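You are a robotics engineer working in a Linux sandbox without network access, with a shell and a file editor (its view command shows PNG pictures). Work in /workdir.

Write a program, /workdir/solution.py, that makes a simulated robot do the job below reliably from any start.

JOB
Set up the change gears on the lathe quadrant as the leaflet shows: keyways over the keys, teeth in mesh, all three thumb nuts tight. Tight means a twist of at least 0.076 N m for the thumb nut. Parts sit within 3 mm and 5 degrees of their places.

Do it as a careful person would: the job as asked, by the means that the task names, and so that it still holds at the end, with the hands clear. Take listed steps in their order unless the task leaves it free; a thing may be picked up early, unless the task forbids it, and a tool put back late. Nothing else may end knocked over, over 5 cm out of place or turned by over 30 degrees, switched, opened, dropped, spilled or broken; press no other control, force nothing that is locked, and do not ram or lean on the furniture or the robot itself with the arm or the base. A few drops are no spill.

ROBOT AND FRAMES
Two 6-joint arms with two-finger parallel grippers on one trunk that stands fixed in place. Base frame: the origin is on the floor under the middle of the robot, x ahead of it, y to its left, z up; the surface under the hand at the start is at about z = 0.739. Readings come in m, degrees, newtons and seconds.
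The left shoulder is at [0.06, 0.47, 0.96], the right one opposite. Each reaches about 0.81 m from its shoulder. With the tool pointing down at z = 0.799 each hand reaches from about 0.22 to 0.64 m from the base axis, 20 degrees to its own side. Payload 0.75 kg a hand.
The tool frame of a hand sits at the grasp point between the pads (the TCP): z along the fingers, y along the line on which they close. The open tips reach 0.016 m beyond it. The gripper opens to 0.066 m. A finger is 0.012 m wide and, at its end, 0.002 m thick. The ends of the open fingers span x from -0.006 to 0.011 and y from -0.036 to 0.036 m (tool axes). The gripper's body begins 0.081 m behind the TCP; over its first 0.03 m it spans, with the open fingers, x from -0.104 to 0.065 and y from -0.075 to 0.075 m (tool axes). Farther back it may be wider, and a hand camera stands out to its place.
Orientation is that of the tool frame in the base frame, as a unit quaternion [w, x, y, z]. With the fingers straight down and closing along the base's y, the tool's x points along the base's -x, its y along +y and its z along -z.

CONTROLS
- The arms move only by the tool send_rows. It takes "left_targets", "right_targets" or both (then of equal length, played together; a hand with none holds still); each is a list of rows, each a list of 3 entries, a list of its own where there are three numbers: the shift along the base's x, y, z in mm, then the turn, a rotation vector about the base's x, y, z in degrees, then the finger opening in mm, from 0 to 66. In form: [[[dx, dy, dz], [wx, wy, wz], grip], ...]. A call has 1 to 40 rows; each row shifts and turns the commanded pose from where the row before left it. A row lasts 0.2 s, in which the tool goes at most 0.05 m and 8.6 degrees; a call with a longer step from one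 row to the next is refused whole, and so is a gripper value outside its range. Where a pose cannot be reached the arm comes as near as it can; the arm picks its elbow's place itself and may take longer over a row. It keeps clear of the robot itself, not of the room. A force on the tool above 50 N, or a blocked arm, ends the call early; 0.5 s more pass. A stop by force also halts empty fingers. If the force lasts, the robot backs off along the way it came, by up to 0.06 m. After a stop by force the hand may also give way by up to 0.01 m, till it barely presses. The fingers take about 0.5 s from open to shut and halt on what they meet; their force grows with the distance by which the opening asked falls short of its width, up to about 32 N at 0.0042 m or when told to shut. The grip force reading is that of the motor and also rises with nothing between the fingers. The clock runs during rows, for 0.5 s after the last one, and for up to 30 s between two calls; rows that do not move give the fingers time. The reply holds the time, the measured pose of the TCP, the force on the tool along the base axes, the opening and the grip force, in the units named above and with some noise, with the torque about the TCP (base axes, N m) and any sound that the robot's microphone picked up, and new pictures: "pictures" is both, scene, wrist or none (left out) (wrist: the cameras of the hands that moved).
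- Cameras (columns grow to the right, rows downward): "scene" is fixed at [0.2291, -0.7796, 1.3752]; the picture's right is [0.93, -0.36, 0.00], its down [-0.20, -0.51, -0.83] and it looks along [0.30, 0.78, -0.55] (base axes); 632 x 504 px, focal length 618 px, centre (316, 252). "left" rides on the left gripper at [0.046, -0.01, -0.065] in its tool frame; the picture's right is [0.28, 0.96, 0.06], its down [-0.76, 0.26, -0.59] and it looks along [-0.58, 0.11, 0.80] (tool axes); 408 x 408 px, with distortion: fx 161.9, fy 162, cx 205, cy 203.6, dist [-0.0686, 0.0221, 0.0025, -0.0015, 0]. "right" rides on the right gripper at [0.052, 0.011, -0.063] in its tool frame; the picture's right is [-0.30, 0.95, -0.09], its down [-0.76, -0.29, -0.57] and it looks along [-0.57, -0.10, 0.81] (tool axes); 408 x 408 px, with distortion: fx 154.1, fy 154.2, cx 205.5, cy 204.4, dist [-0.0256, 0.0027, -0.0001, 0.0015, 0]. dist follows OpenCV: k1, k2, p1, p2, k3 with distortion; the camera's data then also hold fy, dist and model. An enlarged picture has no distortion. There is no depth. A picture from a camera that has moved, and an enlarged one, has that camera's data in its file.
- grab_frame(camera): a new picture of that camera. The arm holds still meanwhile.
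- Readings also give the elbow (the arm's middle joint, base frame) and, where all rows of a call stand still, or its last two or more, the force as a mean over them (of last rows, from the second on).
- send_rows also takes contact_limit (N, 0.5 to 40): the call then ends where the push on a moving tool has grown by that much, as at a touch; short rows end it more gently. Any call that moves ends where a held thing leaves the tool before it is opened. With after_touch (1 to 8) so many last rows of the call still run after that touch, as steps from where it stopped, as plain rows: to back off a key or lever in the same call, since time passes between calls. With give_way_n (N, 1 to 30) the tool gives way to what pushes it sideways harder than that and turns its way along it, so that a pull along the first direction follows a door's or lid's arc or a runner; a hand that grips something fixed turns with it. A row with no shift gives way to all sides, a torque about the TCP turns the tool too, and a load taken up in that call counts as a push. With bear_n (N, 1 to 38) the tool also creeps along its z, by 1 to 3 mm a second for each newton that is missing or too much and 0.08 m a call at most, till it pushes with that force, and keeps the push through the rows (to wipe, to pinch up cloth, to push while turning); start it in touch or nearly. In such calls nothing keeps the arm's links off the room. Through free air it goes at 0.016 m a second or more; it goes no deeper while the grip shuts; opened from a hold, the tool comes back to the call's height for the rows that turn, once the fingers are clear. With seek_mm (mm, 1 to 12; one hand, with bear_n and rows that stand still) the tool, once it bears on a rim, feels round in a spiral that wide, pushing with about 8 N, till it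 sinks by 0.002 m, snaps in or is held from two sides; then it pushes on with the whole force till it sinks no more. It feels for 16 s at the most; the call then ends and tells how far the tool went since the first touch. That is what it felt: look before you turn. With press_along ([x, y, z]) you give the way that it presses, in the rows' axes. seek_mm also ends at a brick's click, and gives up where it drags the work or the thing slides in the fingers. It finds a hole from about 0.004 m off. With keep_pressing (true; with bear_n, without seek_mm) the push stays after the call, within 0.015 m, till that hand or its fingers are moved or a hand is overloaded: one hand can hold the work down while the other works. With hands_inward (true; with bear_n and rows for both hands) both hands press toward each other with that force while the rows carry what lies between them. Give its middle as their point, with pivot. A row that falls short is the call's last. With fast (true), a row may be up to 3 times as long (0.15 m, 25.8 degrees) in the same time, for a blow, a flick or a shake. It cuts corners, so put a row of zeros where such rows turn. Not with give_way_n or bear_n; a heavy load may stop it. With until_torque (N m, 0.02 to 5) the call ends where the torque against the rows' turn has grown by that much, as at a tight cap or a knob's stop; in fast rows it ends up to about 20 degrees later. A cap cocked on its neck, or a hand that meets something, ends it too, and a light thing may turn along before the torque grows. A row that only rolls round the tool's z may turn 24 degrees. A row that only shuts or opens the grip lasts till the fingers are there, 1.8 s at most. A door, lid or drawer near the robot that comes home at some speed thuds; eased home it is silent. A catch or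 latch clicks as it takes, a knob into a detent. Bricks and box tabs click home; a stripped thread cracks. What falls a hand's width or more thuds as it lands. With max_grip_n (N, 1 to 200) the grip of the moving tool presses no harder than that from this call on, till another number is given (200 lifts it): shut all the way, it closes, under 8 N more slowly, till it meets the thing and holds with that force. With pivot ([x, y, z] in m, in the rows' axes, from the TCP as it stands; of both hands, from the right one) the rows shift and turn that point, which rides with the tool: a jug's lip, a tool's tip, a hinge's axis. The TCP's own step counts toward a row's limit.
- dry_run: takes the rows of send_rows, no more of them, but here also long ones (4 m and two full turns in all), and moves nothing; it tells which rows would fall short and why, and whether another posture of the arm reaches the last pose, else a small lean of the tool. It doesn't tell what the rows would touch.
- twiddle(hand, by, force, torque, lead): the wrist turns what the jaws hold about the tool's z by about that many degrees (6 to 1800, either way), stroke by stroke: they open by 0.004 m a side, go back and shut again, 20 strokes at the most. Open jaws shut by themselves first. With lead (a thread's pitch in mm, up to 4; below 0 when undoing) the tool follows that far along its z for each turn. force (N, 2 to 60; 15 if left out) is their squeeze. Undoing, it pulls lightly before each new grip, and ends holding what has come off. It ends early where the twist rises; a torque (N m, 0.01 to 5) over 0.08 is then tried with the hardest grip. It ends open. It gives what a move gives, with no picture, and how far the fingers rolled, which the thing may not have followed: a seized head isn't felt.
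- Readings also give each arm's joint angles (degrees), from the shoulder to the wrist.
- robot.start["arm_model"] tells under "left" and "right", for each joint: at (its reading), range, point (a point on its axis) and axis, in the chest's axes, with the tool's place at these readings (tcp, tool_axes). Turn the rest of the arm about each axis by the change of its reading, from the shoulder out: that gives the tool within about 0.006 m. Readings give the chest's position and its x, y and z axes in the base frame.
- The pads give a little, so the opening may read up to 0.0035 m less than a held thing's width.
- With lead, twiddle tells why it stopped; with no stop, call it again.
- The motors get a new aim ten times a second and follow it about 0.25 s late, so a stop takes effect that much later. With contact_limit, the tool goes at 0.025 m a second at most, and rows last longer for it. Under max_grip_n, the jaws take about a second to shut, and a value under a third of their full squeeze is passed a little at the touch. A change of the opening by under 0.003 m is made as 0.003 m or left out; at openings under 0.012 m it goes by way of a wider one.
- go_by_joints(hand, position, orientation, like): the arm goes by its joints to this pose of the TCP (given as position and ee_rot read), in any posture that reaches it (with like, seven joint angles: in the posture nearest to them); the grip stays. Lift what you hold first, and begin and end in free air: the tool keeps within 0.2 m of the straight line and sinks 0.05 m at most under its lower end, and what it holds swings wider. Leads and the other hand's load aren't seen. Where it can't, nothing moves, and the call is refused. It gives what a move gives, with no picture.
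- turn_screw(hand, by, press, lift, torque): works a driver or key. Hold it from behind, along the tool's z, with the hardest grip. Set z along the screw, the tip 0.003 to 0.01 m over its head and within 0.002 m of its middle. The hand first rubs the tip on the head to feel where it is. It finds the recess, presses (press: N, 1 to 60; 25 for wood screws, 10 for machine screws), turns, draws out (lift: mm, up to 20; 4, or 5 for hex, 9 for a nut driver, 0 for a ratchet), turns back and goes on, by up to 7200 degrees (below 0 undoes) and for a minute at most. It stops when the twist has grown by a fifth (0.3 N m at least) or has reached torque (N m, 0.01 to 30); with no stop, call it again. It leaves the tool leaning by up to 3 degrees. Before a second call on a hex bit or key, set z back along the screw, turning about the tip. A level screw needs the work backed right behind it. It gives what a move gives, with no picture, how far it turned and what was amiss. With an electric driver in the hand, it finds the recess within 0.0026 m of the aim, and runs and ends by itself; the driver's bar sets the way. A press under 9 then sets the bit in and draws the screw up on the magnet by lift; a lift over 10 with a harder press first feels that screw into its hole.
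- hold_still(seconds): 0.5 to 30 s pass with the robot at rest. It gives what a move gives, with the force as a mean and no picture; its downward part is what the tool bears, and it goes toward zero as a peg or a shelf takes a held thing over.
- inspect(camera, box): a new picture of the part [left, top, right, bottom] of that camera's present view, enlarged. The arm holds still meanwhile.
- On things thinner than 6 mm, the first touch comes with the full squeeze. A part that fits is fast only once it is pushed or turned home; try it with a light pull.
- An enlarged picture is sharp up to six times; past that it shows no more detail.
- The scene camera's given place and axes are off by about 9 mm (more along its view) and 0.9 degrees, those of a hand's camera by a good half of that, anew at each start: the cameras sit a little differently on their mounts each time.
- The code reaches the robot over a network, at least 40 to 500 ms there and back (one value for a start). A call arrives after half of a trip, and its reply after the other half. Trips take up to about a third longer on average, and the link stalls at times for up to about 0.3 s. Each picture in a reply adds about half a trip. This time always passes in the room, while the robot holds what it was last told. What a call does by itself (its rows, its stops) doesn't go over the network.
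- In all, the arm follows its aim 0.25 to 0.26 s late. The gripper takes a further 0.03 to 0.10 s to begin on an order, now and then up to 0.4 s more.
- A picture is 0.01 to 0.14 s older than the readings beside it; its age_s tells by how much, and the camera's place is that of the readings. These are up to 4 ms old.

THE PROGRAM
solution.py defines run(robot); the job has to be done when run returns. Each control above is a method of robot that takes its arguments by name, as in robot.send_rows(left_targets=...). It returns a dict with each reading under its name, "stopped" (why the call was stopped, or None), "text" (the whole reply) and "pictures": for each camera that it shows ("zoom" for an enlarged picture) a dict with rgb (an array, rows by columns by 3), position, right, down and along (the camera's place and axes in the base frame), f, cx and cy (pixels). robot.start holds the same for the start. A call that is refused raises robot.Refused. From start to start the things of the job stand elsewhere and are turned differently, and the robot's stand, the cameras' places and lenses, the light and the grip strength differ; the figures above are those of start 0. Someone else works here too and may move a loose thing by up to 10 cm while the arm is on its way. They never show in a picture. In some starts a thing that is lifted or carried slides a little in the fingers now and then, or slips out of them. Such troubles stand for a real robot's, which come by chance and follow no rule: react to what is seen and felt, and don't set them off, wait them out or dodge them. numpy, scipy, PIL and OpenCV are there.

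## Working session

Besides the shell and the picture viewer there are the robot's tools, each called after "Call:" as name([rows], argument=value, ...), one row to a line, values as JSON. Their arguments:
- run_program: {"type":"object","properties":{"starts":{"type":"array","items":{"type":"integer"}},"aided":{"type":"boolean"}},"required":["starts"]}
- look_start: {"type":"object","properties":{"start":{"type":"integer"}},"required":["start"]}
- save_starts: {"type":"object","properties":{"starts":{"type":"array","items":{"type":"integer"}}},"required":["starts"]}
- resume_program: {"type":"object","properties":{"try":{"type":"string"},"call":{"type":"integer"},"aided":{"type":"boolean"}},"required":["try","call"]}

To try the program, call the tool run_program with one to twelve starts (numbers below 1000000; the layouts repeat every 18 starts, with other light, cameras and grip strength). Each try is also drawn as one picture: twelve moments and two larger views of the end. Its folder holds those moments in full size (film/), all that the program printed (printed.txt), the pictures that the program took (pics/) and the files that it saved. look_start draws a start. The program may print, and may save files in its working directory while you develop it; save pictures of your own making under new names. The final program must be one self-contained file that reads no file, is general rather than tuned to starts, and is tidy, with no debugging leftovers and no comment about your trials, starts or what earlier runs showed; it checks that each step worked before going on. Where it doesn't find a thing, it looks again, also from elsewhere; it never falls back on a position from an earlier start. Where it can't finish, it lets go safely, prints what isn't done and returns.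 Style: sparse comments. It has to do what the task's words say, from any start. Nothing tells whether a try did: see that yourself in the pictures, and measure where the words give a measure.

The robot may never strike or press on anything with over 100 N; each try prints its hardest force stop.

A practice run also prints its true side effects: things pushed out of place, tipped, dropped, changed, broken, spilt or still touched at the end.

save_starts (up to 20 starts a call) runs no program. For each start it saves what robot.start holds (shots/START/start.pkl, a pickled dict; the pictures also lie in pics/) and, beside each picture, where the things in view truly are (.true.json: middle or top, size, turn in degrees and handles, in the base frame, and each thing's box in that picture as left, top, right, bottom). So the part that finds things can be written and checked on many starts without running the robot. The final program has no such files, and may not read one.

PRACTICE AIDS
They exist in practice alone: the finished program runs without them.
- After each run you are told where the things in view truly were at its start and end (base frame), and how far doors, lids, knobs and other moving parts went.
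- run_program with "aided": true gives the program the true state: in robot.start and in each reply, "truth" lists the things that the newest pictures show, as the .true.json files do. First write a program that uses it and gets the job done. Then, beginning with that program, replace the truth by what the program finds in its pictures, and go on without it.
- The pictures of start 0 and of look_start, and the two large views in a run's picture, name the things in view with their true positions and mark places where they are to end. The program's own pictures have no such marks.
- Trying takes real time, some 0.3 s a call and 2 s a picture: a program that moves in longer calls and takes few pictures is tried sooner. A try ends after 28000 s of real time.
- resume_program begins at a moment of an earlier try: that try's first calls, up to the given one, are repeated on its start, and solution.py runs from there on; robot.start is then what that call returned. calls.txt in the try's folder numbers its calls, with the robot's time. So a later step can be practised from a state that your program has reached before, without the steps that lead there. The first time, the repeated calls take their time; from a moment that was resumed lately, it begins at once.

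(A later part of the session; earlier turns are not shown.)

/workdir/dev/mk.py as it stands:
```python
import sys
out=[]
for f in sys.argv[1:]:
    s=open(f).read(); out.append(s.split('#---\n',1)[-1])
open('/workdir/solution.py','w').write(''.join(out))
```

View /workdir/tmp/leaf.png

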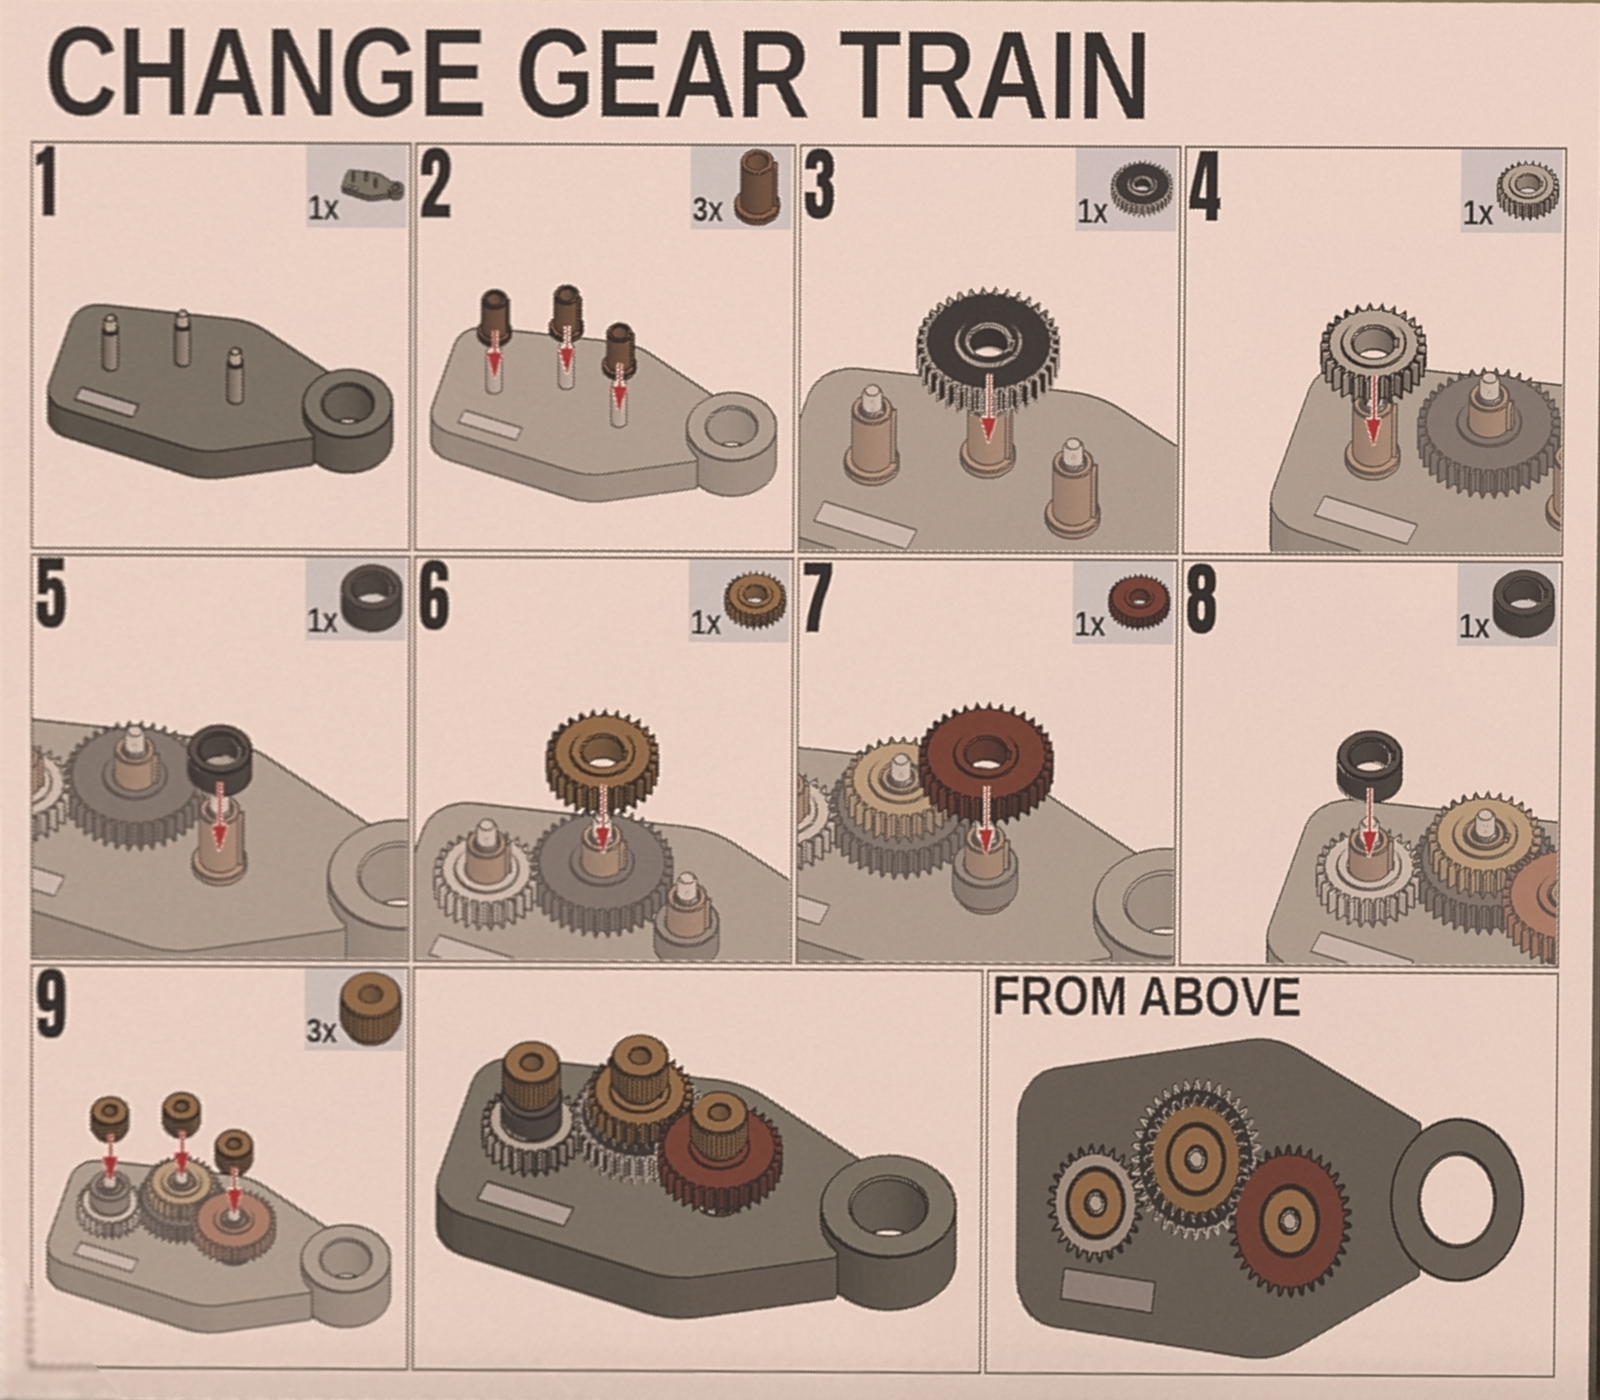

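```bash
cd /workdir/tmp; cat dr.py; for r in 044 045 047 048; do python3 dr.py $r; done 2>&1 | cut -c1-200
```

```text
from sl import *
for run in sorted(glob.glob(f'/workdir/runs/{sys.argv[1]}_*')):
    L=[e for e in load(run) if e[0] in('send_rows','inspect')]
    for i,e in enumerate(L):
        r=e[3]
        if 'left the tool' in (r.get('stopped') or '') and e[0]=='send_rows':
            s='left' if '(left' in r['stopped'] else 'right'; p=np.array(r[s+'_position'])
            j=next(k for k in range(i,0,-1) if L[k][0]=='send_rows' and L[k][2].get(s+'_targets') and L[k][2][s+'_targets'][0][2]>0)
            T=[t for t in L[min(i+8,len(L)-1)][3]['truth'] if 'foot_top_z' in t and 'board' not in t['name']]
            held=min([t for t in L[j][3]['truth'] if 'board' not in t['name'] and 'centre' in t],key=lambda t:norm(np.array(t['centre'])-L[j][3][s+'_position']))['name']
            t=min([t for t in T if t['name']==held],key=lambda t:norm((np.array(t['centre'])-p)[:2]),default={})
            print(run[-11:],e[1],s,'dt %.1f'%(r['clock']-L[j][3]['clock']),(p*1000).round(),'open',r[s+'_opening'],held,t.get('centre'),t.get('foot_top_z'),t.get('tilt'))
044_start24 106 right dt 16.8 [ 432. -128.  790.] open 0.0 lathe quadrant [0.401, -0.028, 0.772] [0.75, 0.795] 0
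044_start24 1041 left dt 0.0 [304.  -5. 818.] open 0.0 thumb nut [0.308, 0.006, 0.795] [0.789, 0.802] 0
044_start25 313 left dt 10.4 [316.  23. 851.] open 0.0 large iron gear [0.343, 0.07, 0.75] [0.745, 0.754] 0
044_start25 569 right dt 9.5 [388. -30. 847.] open 0.0 small brass gear [0.428, -0.066, 0.75] [0.745, 0.754] 0
044_start26 891 left dt 5.4 [603. 348. 846.] open 0.0 small brass gear [0.606, 0.346, 0.775] [0.765, 0.786] 10
044_start27 160 right dt 7.2 [ 422. -116.  785.] open 0.0 lathe quadrant [0.491, -0.038, 0.771] [0.748, 0.794] 0
044_start27 195 right dt 9.1 [ 330. -111.  782.] open 0.0 lathe quadrant [0.41, -0.03, 0.771] [0.748, 0.794] 0
044_start27 233 right dt 9.2 [ 244. -108.  784.] open 0.0 lathe quadrant [0.327, -0.026, 0.771] [0.748, 0.794] 0
044_start27 268 right dt 6.5 [ 207. -108.  786.] open 0.0 lathe quadrant [0.29, -0.027, 0.771] [0.748, 0.794] 0
044_start27 395 left dt 4.8 [290. 269. 831.] open 0.0 keyed bush [0.266, 0.211, 0.757] [0.741, 0.773] 98
044_start27 1110 right dt 5.3 [ 287. -276.  833.] open 0.0 thumb nut [0.294, -0.431, 0.754] [0.748, 0.761] 180
044_start30 478 left dt 38.3 [386.  30. 780.] open 0.0003 lathe quadrant [0.419, -0.05, 0.757] [0.731, 0.783] 0
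044_start30 1025 right dt 16.2 [ 342. -351.  824.] open 0.0 large iron gear [0.344, -0.345, 0.736] [0.731, 0.742] 0
044_start30 1056 right dt 10.2 [ 371. -270.  836.] open 0.0 large iron gear [0.365, -0.282, 0.736] [0.731, 0.742] 0
044_start33 155 left dt 27.3 [532.  77. 778.] open 0.0 lathe quadrant [0.524, -0.013, 0.76] [0.734, 0.787] 0
045_start27 165 right dt 9.5 [ 389. -117.  785.] open 0.0 thumb nut [0.516, -0.208, 0.754] [0.748, 0.761] 0
045_start27 195 right dt 6.9 [ 329. -112.  781.] open 0.0 lathe quadrant [0.411, -0.031, 0.771] [0.748, 0.794] 0
045_start27 226 right dt 6.9 [ 268. -109.  781.] open 0.0 lathe quadrant [0.353, -0.025, 0.771] [0.748, 0.794] 0
045_start27 263 right dt 7.1 [ 220. -106.  786.] open 0.0 lathe quadrant [0.306, -0.025, 0.771] [0.748, 0.794] 0
045_start27 299 right dt 4.8 [ 215. -106.  783.] open 0.0 lathe quadrant [0.296, -0.023, 0.771] [0.748, 0.794] 0
045_start27 377 left dt 4.1 [458. 219. 822.] open 0.0 keyed bush [0.452, 0.211, 0.77] [0.759, 0.781] 0
045_start36 176 right dt 9.7 [492. -97. 783.] open 0.0 lathe quadrant [0.463, 0.009, 0.765] [0.739, 0.791] 0
045_start38 105 right dt 13.4 [446. -91. 782.] open 0.0 small brass gear [0.624, -0.133, 0.762] [0.757, 0.768] 0
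045_start39 1412 right dt 8.3 [ 286. -267.  855.] open 0.0 thumb nut None None None
045_start45 668 right dt 4.9 [ 351. -345.  821.] open 0.0 small brass gear [0.351, -0.342, 0.752] [0.748, 0.757] 0
045_start52 400 left dt 4.7 [587. 392. 830.] open 0.0 small steel gear [0.586, 0.395, 0.773] [0.768, 0.778] 0
047_start26 569 left dt 12.1 [415.  21. 849.] open 0.0 large fibre gear [0.427, 0.007, 0.755] [0.75, 0.76] 0
047_start27 818 left dt 10.1 [339.  73. 852.] open 0.0 large fibre gear [0.408, -0.012, 0.752] [0.748, 0.757] 180
047_start40 388 left dt 16.9 [344.  12. 851.] open 0.0 large iron gear [0.366, 0.01, 0.752] [0.747, 0.757] 0
047_start43 1344 right dt 39.3 [594. -78. 785.] open 0.0 large fibre gear [0.532, -0.023, 0.779] [0.774, 0.784] 0
047_start48 1368 right dt 170.2 [295.  -4. 879.] open 0.0 thumb nut [0.288, -0.012, 0.791] [0.784, 0.799] 0
047_start49 339 right dt 10.5 [383. -53. 844.] open 0.0 large iron gear [0.418, -0.08, 0.749] [0.744, 0.754] 0
047_start51 186 left dt 66.0 [281.  44. 776.] open 0.0008 lathe quadrant [0.305, -0.034, 0.76] [0.734, 0.787] 0
048_start53 579 right dt 5.9 [ 257. -188.  849.] open 0.0 small brass gear [0.231, -0.186, 0.748] [0.742, 0.753] 180
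048_start53 1146 right dt 5.4 [ 320. -260.  838.] open 0.0 thumb nut [0.29, -0.204, 0.75] [0.742, 0.758] 180
048_start53 1176 right dt 4.2 [ 299. -211.  805.] open 0.0 thumb nut [0.322, -0.186, 0.75] [0.742, 0.758] 0
048_start53 1204 right dt 4.3 [ 321. -186.  806.] open 0.0 thumb nut [0.325, -0.192, 0.75] [0.742, 0.758] 0
048_start54 111 right dt 20.4 [ 471. -102.  783.] open 0.0 lathe quadrant [0.443, 0.003, 0.765] [0.739, 0.791] 0
```

```bash
cd /workdir; for x in "048_start49 6" "048_start54 8" "048_start65 6"; do set -- $x; awk -v a="CK $2 " -v b="CK $(($2+1)) " 'index($0,a){f=1} index($0,b){f=0} f' runs/$1/out.txt | grep 'EXAMINE\|press\|thread\|engaged' | sed 's/  */ /g;s/\[ /[/' | cut -c1-150; done
```

```text
290 EXAMINE bush B [-0.5 -0.1 17.3 -0.1 0.3 -0.2] F0 q-81 bus 300,0 763 y0 t0
315 thread iron gear B 0 39.43 19.40 F6 q-81 bus 300,0 763 y0 t0|iro 300,0 787 y0 t0
317 press 5 36.90 [0.5 -0.1 -1.2 0. -0.2 -0. ] F6 q-81 bus 300,0 763 y-1 t0|iro 300,0 784 y0 t0
319 engaged 36.75 0.70
326 EXAMINE iron gear B [-0.1 -0.4 37.1 0.1 0. -0.1] F0 q-81 bus 300,0 763 y-1 t0|iro 300,0 784 y0 t0
335 press 5 36.55 [0.2 -0.3 -0.2 -0.1 -0.1 0. ] F8 q-81 bus 300,0 763 y-1 t0|iro 300,0 784 y0 t0
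336 press 10 36.27 [0.3 -0.3 -0.3 -0.1 -0.1 0. ] F13 q-81 bus 300,0 763 y-1 t0|iro 300,0 784 y0 t0
337 press 15 34.84 [0.3 -0.5 -1.5 -0.1 -0.1 0. ] F17 q-81 bus 300,0 763 y-1 t0|iro 300,0 782 y0 t0
338 press 20 33.31 [0.2 -0.7 -1.6 -0.2 0. 0. ] F21 q-81 bus 300,0 763 y-1 t0|iro 300,0 781 y0 t0
339 press 25 30.84 [0.2 -1.3 -2.6 -0.1 -0.1 0. ] F24 q-81 bus 300,0 763 y-1 t0|iro 300,-1 778 y0 t0
340 press 30 28.10 [0.2 -1.3 -2.9 0.1 -0.2 0. ] F27 q-81 bus 300,0 763 y-1 t0|iro 300,-1 775 y0 t0
341 press 35 23.24 [0.4 -1.8 -5.1 -0.2 -0.2 0. ] F29 q-81 bus 300,-1 763 y-1 t0|iro 300,-1 770 y0 t0
342 press 35 19.14 [0.6 -1.9 -4.3 -0.3 -0. 0. ] F31 q-81 bus 300,-1 763 y-1 t0|iro 300,-1 766 y0 t0
343 press 35 19.04 [0.7 -1.9 -0.1 -0.3 -0. 0. ] F36 q-81 bus 300,-1 763 y-1 t0|iro 300,-1 766 y0 t0
344 press 40 19.05 [0.8 -1.9 0. -0.3 -0.2 0. ] F40 q-81 bus 300,-1 763 y-1 t0|iro 300,-1 766 y0 t0
345 press 42 19.05 [0.8 -1.9 -0. -0.3 -0.2 -0.2] F43 q-81 bus 300,-1 763 y-1 t0|iro 300,-1 766 y0 t0
351 EXAMINE iron gear B [0.4 -0.4 19.9 0.2 0.1 -0.2] F0 q-81 bus 300,0 763 y0 t0|iro 300,-1 766 y0 t0
469 EXAMINE bush C [0.1 -0.2 17.3 0.1 0.4 -2.7] F0 q-81 bus 287,-41 758 y-4 t0
497 thread spacer C 0 37.29 19.40 F9 q-81 bus 287,-41 758 y-4 t0|spa 287,-41 779 y-3 t0
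500 press 5 35.15 [-0.1 -0.2 -0.6 0.1 0.1 -0. ] F9 q-81 bus 287,-41 758 y-4 t0|spa 287,-41 777 y-3 t0
502 engaged 35.24 0.15
510 EXAMINE spacer C [-0.1 -0.2 35.9 0.2 0.3 -3. ] F0 q-81 bus 286,-41 758 y-4 t0|spa 286,-41 777 y-4 t0
519 press 5 34.67 [0.3 0.3 -0.4 0. -0. 0. ] F8 q-81 bus 287,-41 758 y-4 t0|spa 287,-41 777 y-3 t0
520 press 10 33.33 [-0.1 -0.1 -1.4 0.1 -0.1 0. ] F13 q-81 bus 287,-41 758 y-4 t0|spa 287,-41 776 y-3 t1
521 press 15 31.03 [-0.4 -0.8 -2.4 -0.1 0.1 0. ] F16 q-81 bus 286,-41 758 y-4 t0|spa 286,-42 773 y-3 t0
522 press 20 26.06 [-0.8 -1.5 -5.2 -0.2 0.2 0. ] F16 q-81 bus 286,-41 758 y-4 t0|spa 286,-42 768 y-4 t0
523 press 20 19.94 [-0.9 -2. -6.4 -0.6 0.4 0. ] F17 q-81 bus 286,-41 758 y-4 t0|spa 286,-42 762 y-5 t0
524 press 20 18.98 [-0.7 -1.8 -1. -0.6 0.4 0. ] F23 q-81 bus 286,-41 758 y-4 t0|spa 286,-42 761 y-5 t0
525 press 25 18.98 [-0.6 -1.7 -0. -0.6 0.4 0. ] F30 q-81 bus 286,-41 758 y-4 t0|spa 286,-42 761 y-5 t0
526 press 30 18.89 [-0.6 -1.7 -0.1 -0.6 0.4 0. ] F34 q-81 bus 286,-41 758 y-4 t0|spa 286,-42 761 y-5 t0
527 press 35 18.79 [-0.5 -1.6 -0.1 -0.6 0.2 0. ] F41 q-81 bus 286,-41 758 y-4 t0|spa 286,-42 761 y-5 t0
528 press 40 18.80 [-0.5 -1.6 0. -0.6 0.1 0.1] F43 q-81 bus 286,-41 758 y-4 t0|spa 286,-42 761 y-5 t0
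529 press 42 18.80 [-0.5 -1.6 0. -0.6 0.1 0.1] F44 q-81 bus 286,-41 758 y-4 t0|spa 286,-42 761 y-5 t0
535 EXAMINE spacer C [0.7 -0.4 19.7 0.6 -0.4 -4. ] F0 q-81 bus 286,-41 758 y-4 t0|spa 286,-42 761 y-5 t0
281 EXAMINE bush B [-0.3 -0. 16.8 -0.3 0.3 -0.5] F0 q-63 bus 305,4 764 y0 t0
314 thread iron gear B 0 37.77 19.40 F5 q-63 bus 305,3 764 y0 t0|iro 305,3 785 y-1 t0
316 press 5 33.37 [-0.1 0.6 -1.3 0.1 -0.1 0. ] F8 q-63 bus 305,4 764 y0 t0|iro 305,4 781 y-1 t0
318 engaged 33.37 0.36
327 EXAMINE iron gear B [0.1 -0.3 31.6 0. -0.3 -0.4] F0 q-63 bus 305,4 764 y0 t0|iro 305,3 779 y0 t0
337 press 5 30.35 [0.7 -0.2 -0.8 -0.1 0. 0.1] F6 q-63 bus 305,4 764 y0 t0|iro 305,3 778 y0 t0
338 press 10 28.03 [-0. 0.2 -2.4 0.1 0. 0.1] F10 q-63 bus 305,4 764 y0 t0|iro 304,4 776 y0 t0
339 press 15 19.49 [-0.9 2.3 -8.8 0.8 0.5 0.2] F10 q-63 bus 305,4 764 y0 t0|iro 304,4 767 y0 t0
340 press 15 19.18 [-0.7 2. -0.3 0.6 0.5 0.2] F21 q-63 bus 305,4 764 y0 t0|iro 305,4 767 y0 t0
341 press 20 19.08 [-0.6 1.8 -0.1 0.7 0.3 0.2] F26 q-63 bus 305,4 764 y0 t0|iro 305,4 767 y0 t0
342 press 25 18.99 [-0.6 1.7 -0.1 0.7 0.4 0.2] F31 q-63 bus 305,3 764 y0 t0|iro 305,4 767 y0 t0
343 press 30 18.90 [-0.6 1.6 -0.1 0.7 0.4 0.2] F34 q-63 bus 305,3 764 y0 t0|iro 305,4 767 y0 t0
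344 press 35 18.80 [-0.7 1.6 -0.1 0.7 0.4 0.2] F38 q-63 bus 305,3 764 y0 t0|iro 305,4 767 y0 t0
345 press 40 18.70 [-0.6 1.5 -0.1 0.7 0.4 0.2] F44 q-63 bus 305,3 764 y0 t0|iro 305,4 767 y0 t0
346 press 42 18.70 [-0.6 1.5 -0. 0.7 0.4 0.2] F45 q-63 bus 305,3 764 y0 t0|iro 305,4 767 y0 t0
353 EXAMINE iron gear B [-0.4 -0.2 20.2 0.2 -0.1 -0.4] F0 q-63 bus 305,4 764 y0 t0|iro 305,4 767 y0 t0
```

```bash
cd /workdir && ls && cat f.sh b.sh && diff -r src tmp/src_048 && wc -l src/*
```

```text
__pycache__
b.sh
dev
f.sh
pics
r.sh
runs
shots
solution.py
src
start0
tmp
cd /workdir; python3 dev/mk.py src/[a-i]_*.py && sed -i '/^ *trace(/d' solution.py && python3 -m py_compile solution.py && grep -c . solution.py && ! grep -n 'trace\|tshow\|RB\b' solution.py
cd /workdir; python3 dev/mk.py src/[a-h]_*.py dev/rec.py $1 && python3 -m py_compile solution.py
   82 src/a_geom.py
  171 src/b_vision.py
  179 src/c_shapes.py
  140 src/d_belief.py
  242 src/e_arm.py
  363 src/f_bench.py
  384 src/g_hands.py
  300 src/h_job.py
   13 src/i_run.py
 1874 total
```

```bash
cd /workdir && cat src/h_job.py src/i_run.py
```

```text
from g_hands import *
#---


# ---------------------------------------------------------------- the job

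LEAFLET = [(BUSH, "A", PLATE), (BUSH, "B", PLATE), (BUSH, "C", PLATE),
           (IRON, "B", LOWER), (STEEL, "A", LOWER), (SPACER, "C", LOWER),
           (BRASS, "B", UPPER), (FIBRE, "C", UPPER), (SPACER, "A", UPPER),
           (NUT, "A", SHOULDER), (NUT, "B", SHOULDER), (NUT, "C", SHOULDER)]
KEY_TURNS = {"A": -0.8, "B": 0.0, "C": -3.0}
MATES = {STEEL: IRON, FIBRE: BRASS}
PITCH, STROKE = 1.25, 290
TIGHT = 0.076  # N m


class Job(Hands):

    def __init__(self, robot):
        super().__init__(robot)
        self.refused, self.keys, self.home = robot.Refused, dict(KEY_TURNS), None

    def persist(self, step, *args, tries=16):
        """Repeats a step until it works, putting things in order after each setback."""
        trouble = None
        for self.setbacks in range(tries):
            try:
                if trouble:
                    self.let_all_go()
                if not self.quadrant.found:
                    self.locate_quadrant()
                return step(*args)
            except (Setback, self.refused) as setback:
                trouble = setback
                trace("SETBACK", setback)
        raise Failure(trouble)

    def let_all_go(self):
        for arm in self.arms:
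            if arm.part and arm.opening < 6:
                self.let_go(arm, None)
            elif arm.part:
                self.set_aside(arm)
            elif arm.gap < arm.opening:
                arm.release()

    def stand_clear(self):
        for action in [self.let_all_go] + [lambda arm=arm: self.rest(arm) for arm in self.arms]:
            try:
                action()
            except (Setback, self.refused) as setback:
                print(f"The hands may not be clear: {setback}.")

    def survey(self):
        for arm in self.arms:
            if not any(self.see_fingers(self.peer(self.quadrant.pose[:3, 3] + dx * X, 170, arm).arm)
                       for dx in (-120, -190, -50, 20)):
                raise Failure(f"the {arm.side} camera does not show the fingers")
            self.persist(self.calibrate, arm, [(170, 20, 0, 0), (120, 10, 45, 0), (150, 35, -45, 15),
                                               (110, 10, 0, -15), (200, 10, -20, 0)], tries=3)
        self.clear_view()
        self.map_boards(self.scene.snap(around([450, 0, TABLE], [300, 640, 0])))
        self.search(self.scene, PATCHES)
        self.home = self.quadrant.pose

    def draw_near(self):
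        """Brings the quadrant to where both hands can work on it from straight above."""
        self.locate_parts(*KIT)
        askew = wrap(heading(self.home[:3, 1]), 180)
        Q = self.home @ spin(np.clip(askew, 5, 25) - askew)
        middle = apply(Q, np.r_[np.add(STUDS["A"], STUDS["C"]) / 2, 0])
        dx = max(285 - middle[0], STAND[0] + 35 - apply(Q, FOOTPRINT * self.belief.scale)[:, 0].min())
        self.move_quadrant([pose([dx, y - middle[1], 0]) @ Q for y in (0, 15, -15)], STUD, PLATE)

    def get_bearings(self):
        for arm in self.arms[::-1]:
            self.rise(arm)
            arm.grip(66)
            self.calibrate(arm, [(90, 0, roll, 0) for roll in (-140, -70, 0, 70, 140)])

    def meshing(self, kind, stud, near):
        """The turn of the gear, next to `near`, at which its teeth fall between those of its mate."""
        if kind not in MATES:
            return near
        line = heading(np.subtract(STUDS[stud], STUDS["B"]))
        turn = line + 180 + (MATES[kind].teeth * (line - self.keys["B"]) - 180) / kind.teeth
        return near + wrap(turn - near, 360 / kind.teeth)

    def coax(self, arm, T, twist):
        """Stirs a part that has caught at `T`. Gives how far that let it sink."""
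        lead = np.zeros(6)
        for stir in (0.7, 1.0, 1.3):
            arm.bear(nudge(T, lead), 4, stir, twist)
            error = offset(arm.pose, T)
            trace("coax", stir, error.round(1))
            if error[2] < -1.2:
                return -error[2]
            lead[:2] -= 0.6 * error[:2]
        return 0

    def press(self, arm, at, z, bottom, most):
        """Pushes down through the poses `at(z)`, no harder than it takes. Gives the height that it got to."""
        force, lead = 5, np.zeros(6)
        for _ in range(30):
            arm.bear(nudge(at(z - 1), lead), force)
            error = offset(arm.pose, at(z))
            if arm.stopped:
                return z
            z += error[2] / self.belief.scale
            trace("press", force, z, error.round(1), tshow(arm))
            if z < bottom - 2.5 or (force == most and error[2] > -0.5):
                break
            force = min(force + 5 * (error[2] > -3), most)
            lead[:2] = np.clip(lead - 0.4 * error, -3, 3)[:2]
        arm.bear(at(z), 2)
        return z

    def thread(self, arm, stud, bottom):
        """Lowers the held part over its stud. Where it stays caught, lifts it, looks and aims anew."""
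        kind, turn = arm.part.kind, self.keys[stud]
        if bottom == UPPER:
            turn += 0.8 * (self.meshing(kind, stud, turn) - turn)

        def at(z):
            return putting(arm, kind, self.quadrant.seat(stud, z, turn), arm.hold)

        z = TIP + 12
        self.travel(arm, at(z))
        for attempt in range(8):
            self.watch_hold(arm)
            self.watch_quadrant(arm)
            if angle(at(z)[:3, 2], -Z) > 10:
                raise Setback(f"the {kind.name} has swung between the fingers")
            if z > TIP + 5:
                arm.settle(at(TIP + 5), 1.3, 3)
            z = min(z, (SHOULDER if kind in TIGHT_FITS else TIP) + 3.3)
            sunk = arm.settle(at(z), 0.6, 6) < 1.8
            while sunk:
                z = self.lower(arm, at, z, bottom - 3)
                trace("thread", kind.name, stud, attempt, z, bottom, tshow(arm))
                if self.centred(arm, stud, 1.1 + 0.1 * attempt) if kind is NUT else z < bottom + 1.3:
                    return
                sunk = kind is not NUT and self.coax(arm, at(z), min(attempt, 4))
                z -= sunk
                if kind in TIGHT_FITS and z < SHOULDER + 1:
                    z, sunk = self.press(arm, at, z, SHOULDER, 12), False
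                    if z < SHOULDER - 2 and self.engaged(arm):
                        turn = self.meshing(kind, stud, KEY_TURNS[stud]) if bottom == LOWER else turn
                        self.lower(arm, at, z, bottom - 3)
                        return
            z = max(z, SHOULDER if kind in TIGHT_FITS else 0) + 5
            arm.line(raised(arm.pose, 5) if kind is NUT else at(z), learn=0)
        raise Setback(f"the {kind.name} does not go over stud {stud}")

    def centred(self, arm, stud, slack):
        """Tells whether the held nut sits square on the end of its stud."""
        self.watch_hold(arm)
        self.watch_quadrant(arm)
        T = inv(self.quadrant.seat(stud, TIP)) @ arm.pose @ arm.hold
        trace("centred", T[:3, 3].round(1), angle(T[:3, 2], Z))
        return norm(T[:2, 3]) < slack and T[2, 3] < 4 and angle(T[:3, 2], Z) < 10

    def engaged(self, arm):
        """Tells whether the held part has gone onto the bush, rather than tipped between the fingers."""
        self.watch_hold(arm)
        T = inv(self.quadrant.pose) @ arm.pose @ arm.hold
        trace("engaged", T[2, 3] / self.belief.scale, angle(T[:3, 2], Z))
        return T[2, 3] / self.belief.scale < SHOULDER - 1 and angle(T[:3, 2], Z) < 5

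    def examine(self, kind, stud, z):
        """Pose of the part that is about that high on the stud, seen from the stud's foot; None if it is not there."""
        camera = self.peer(self.quadrant.seat(stud, z + kind.height)[:3, 3], 70, self.working)
        self.watch_quadrant(camera.arm, 2.5, 2)
        for doubt in ((1.5, 2, 3), (4, 5, 5)):
            guess = self.quadrant.seat(stud, z, self.keys[stud])
            T = self.measure(camera, kind.on_stud(z), guess, *doubt)
            if T is not None and norm(offset(T, guess)[:2]) < 2.5:
                T = inv(self.quadrant.seat(stud, 0)) @ T
                self.keys[stud] = heading(T[:3, 0])
                trace("EXAMINE", kind.name, stud, (offset(T, np.eye(4)) / [1, 1, self.belief.scale, 1, 1, 1]).round(1), tshow(camera.arm))
                return pose(T[:3, 3] / self.belief.scale, T)
        return None

    def nearest_part(self, kind, stud):
        self.locate_parts(kind)
        loose = [part for part in self.parts if part.kind is kind and part.place == "table"]
        if not loose:
            raise Failure(f"no {kind.name} can be found")
        return min(loose, key=lambda part: norm(part.middle - self.quadrant.seat(stud, UPPER)[:3, 3]))

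    def fetch(self, part, stud, bottom):
        """Puts the part on its stud, or, where the grip does not suit that, on the table for a better one."""
        kind, seat = part.kind, self.quadrant.seat(stud, bottom, self.keys[stud])
        arm = self.pick(part, seat)
        T = putting(arm, kind, seat, arm.hold)
        if self.suits(arm, kind, T, self.obstacles(seat[:3, 3])) > 60 or not arm.reaches(T, 0.4):
            return self.set_aside(arm)
        self.thread(arm, stud, TIP if kind is NUT else bottom)
        if kind is NUT:
            arm.roll(120, PITCH)
        self.let_go(arm, "table")

    def push_home(self, kind, stud, T, bottom):
        """Presses a tight part down its bush with the fingertips, nearer to its high side. Gives its new pose."""
        arm, aside, start = self.working, np.clip(np.degrees(T[2, 0]) * 3, -4, 4), max(T[2, 3], UPPER) + 4

        def at(z):
            seat = self.quadrant.seat(stud, z + kind.height, self.keys[stud]) @ pose(aside * (T[2, 3] < bottom + 4) * X)
            inward = seat[:3, 0] @ (seat[:3, 3] - arm.chain.shoulder) < 0
            return seat @ spin(180 * inward) @ pose(R=DOWN) @ pose(-FINGER_TIP.mean(0) * [1, 0, 1])

        self.travel(arm, at(TIP + 15))
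        self.watch_quadrant(arm)
        arm.grip(*[(20.2 if kind is SPACER else 22) * self.belief.scale] * 3)
        arm.settle(at(start), 0.6, 5)
        z = self.lower(arm, at, start, bottom - 3)
        if z > bottom + 8:
            self.keys[stud] = self.meshing(kind, stud, self.keys[stud])
        z = self.press(arm, at, z, bottom, 42)
        return self.quadrant.seat(stud, max(z, bottom), self.keys[stud])

    def mount(self, kind, stud, bottom):
        """Looks how far the part has got and does what is left, until it is seen on its seat."""
        pushes = 0
        for _ in range(12):
            part = self.nearest_part(kind, stud)
            if kind in MATES:
                self.examine(MATES[kind], "B", bottom)
            x, y, z = apply(inv(self.quadrant.seat(stud, 0)), part.pose[:3, 3]) / self.belief.scale
            arrived = np.hypot(x, y) < 15 and (part.key_known or kind is not BUSH)
            T = self.examine(kind, stud, max(z, bottom)) if arrived else None
            if T is None and arrived and kind is NUT and part.key_known:
                part.place = None
            elif T is None or not bottom - 2 < T[2, 3] < {BUSH: PLATE + 3, NUT: TIP + 4}.get(kind, SHOULDER):
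                if kind in TIGHT_FITS and T is None:
                    self.examine(BUSH_TOP, stud, PLATE)
                self.fetch(part, stud, bottom)
            elif kind in TIGHT_FITS and max(T[2, 3] - bottom - 0.5, angle(T[:3, 2], Z)) > 1 + 0.3 * min(pushes, 4):
                part.put(self.push_home(kind, stud, T, bottom), 3, 2, 5)
                pushes += 1
            else:
                if kind is NUT:
                    self.tighten(part, stud, T[2, 3])
                part.place = "stud"
                return self.quadrant.fitted.append((kind, np.r_[STUDS[stud], bottom]))
        raise Setback(f"the {kind.name} does not go home on stud {stud}")

    def wind(self, arm, step, idle):
        """Turns the nut on by a stroke, in steps. Tells whether it took clearly more twist than a tight one must."""
        turned, twists = 0, [0]
        while turned + step <= STROKE:
            by = 2.5 if twists[-1] > TIGHT else step
            arm.roll(by, PITCH)
            turned += by
            twists.append(arm.twist - np.median(idle))
            trace("wind", turned, np.median(idle), twists[-1], arm.opening, tshow(arm))
            if twists[-1] > 3 * TIGHT or min(twists[-2:]) > 1.5 * TIGHT:
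                return True
            idle.append(arm.twist)
        return False

    def tighten(self, nut, stud, z):
        """Runs the nut down stroke by stroke, until on its seat it has proved tight in two grips."""
        arm, scale, proofs, idle = self.nearest_arm(nut.middle), self.belief.scale, 0, [0.12] * 3

        def where():
            seat = self.quadrant.seat(stud, z)
            return grasp(NUT, seat, scale, heading(seat[:3, 3] - arm.chain.shoulder) + STROKE / 2, 0)

        def look():
            nonlocal z
            self.watch_quadrant(arm, 1.5, 2 + 4 * proofs)
            T = self.measure(arm.camera, NUT.on_stud(z), self.quadrant.seat(stud, z), 1, 0.5, 1)
            if T is None:
                raise Setback(f"the nut is not seen on stud {stud}")
            nut.put(T, 3, 2, 5)
            z = (T[2, 3] - self.quadrant.pose[2, 3]) / scale

        self.travel(arm, raised(where(), 30))
        arm.grip(self.opening_for(NUT))
        self.close_in(arm, where, 9, look)
        for _ in range(18):
            arm.settle(where(), 0.45)
            if not arm.clasp(NUT.width * scale):
                raise Setback(f"the fingers missed the nut on stud {stud}")
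            step = 3 if proofs else 7 if z < SHOULDER + 2.6 else STROKE / 5
            proofs = proofs + 1 if self.wind(arm, step, idle) else 0
            arm.grip(self.opening_for(NUT))
            if proofs == 2:
                return self.rise(arm)
            arm.roll(wrap(heading(arm.pose[:3, 1]) - heading(where()[:3, 1]) + 160) - 160, step=22)
            look()
        raise Setback(f"the nut on stud {stud} does not get tight")

    def put_back(self):
        self.persist(self.move_quadrant, [self.home], SPACER, UPPER + 2, tries=8)

    def steps(self):
        return ([(self.survey,), (self.draw_near,), (self.get_bearings,)] + [(self.mount, *item) for item in LEAFLET]
                + [(self.put_back,)])
from h_job import *
#---


def run(robot):
    job = Job(robot)
    try:
        for step in job.steps():
            job.persist(*step)
    except Failure as failure:
        left = [f"{kind.name} on stud {stud}" for kind, stud, _ in LEAFLET[len(job.quadrant.fitted) - 1:]]
        print(f"Stopped: {failure}. Not done: {', '.join(left) or 'putting the quadrant back'}.")
    job.stand_clear()
```

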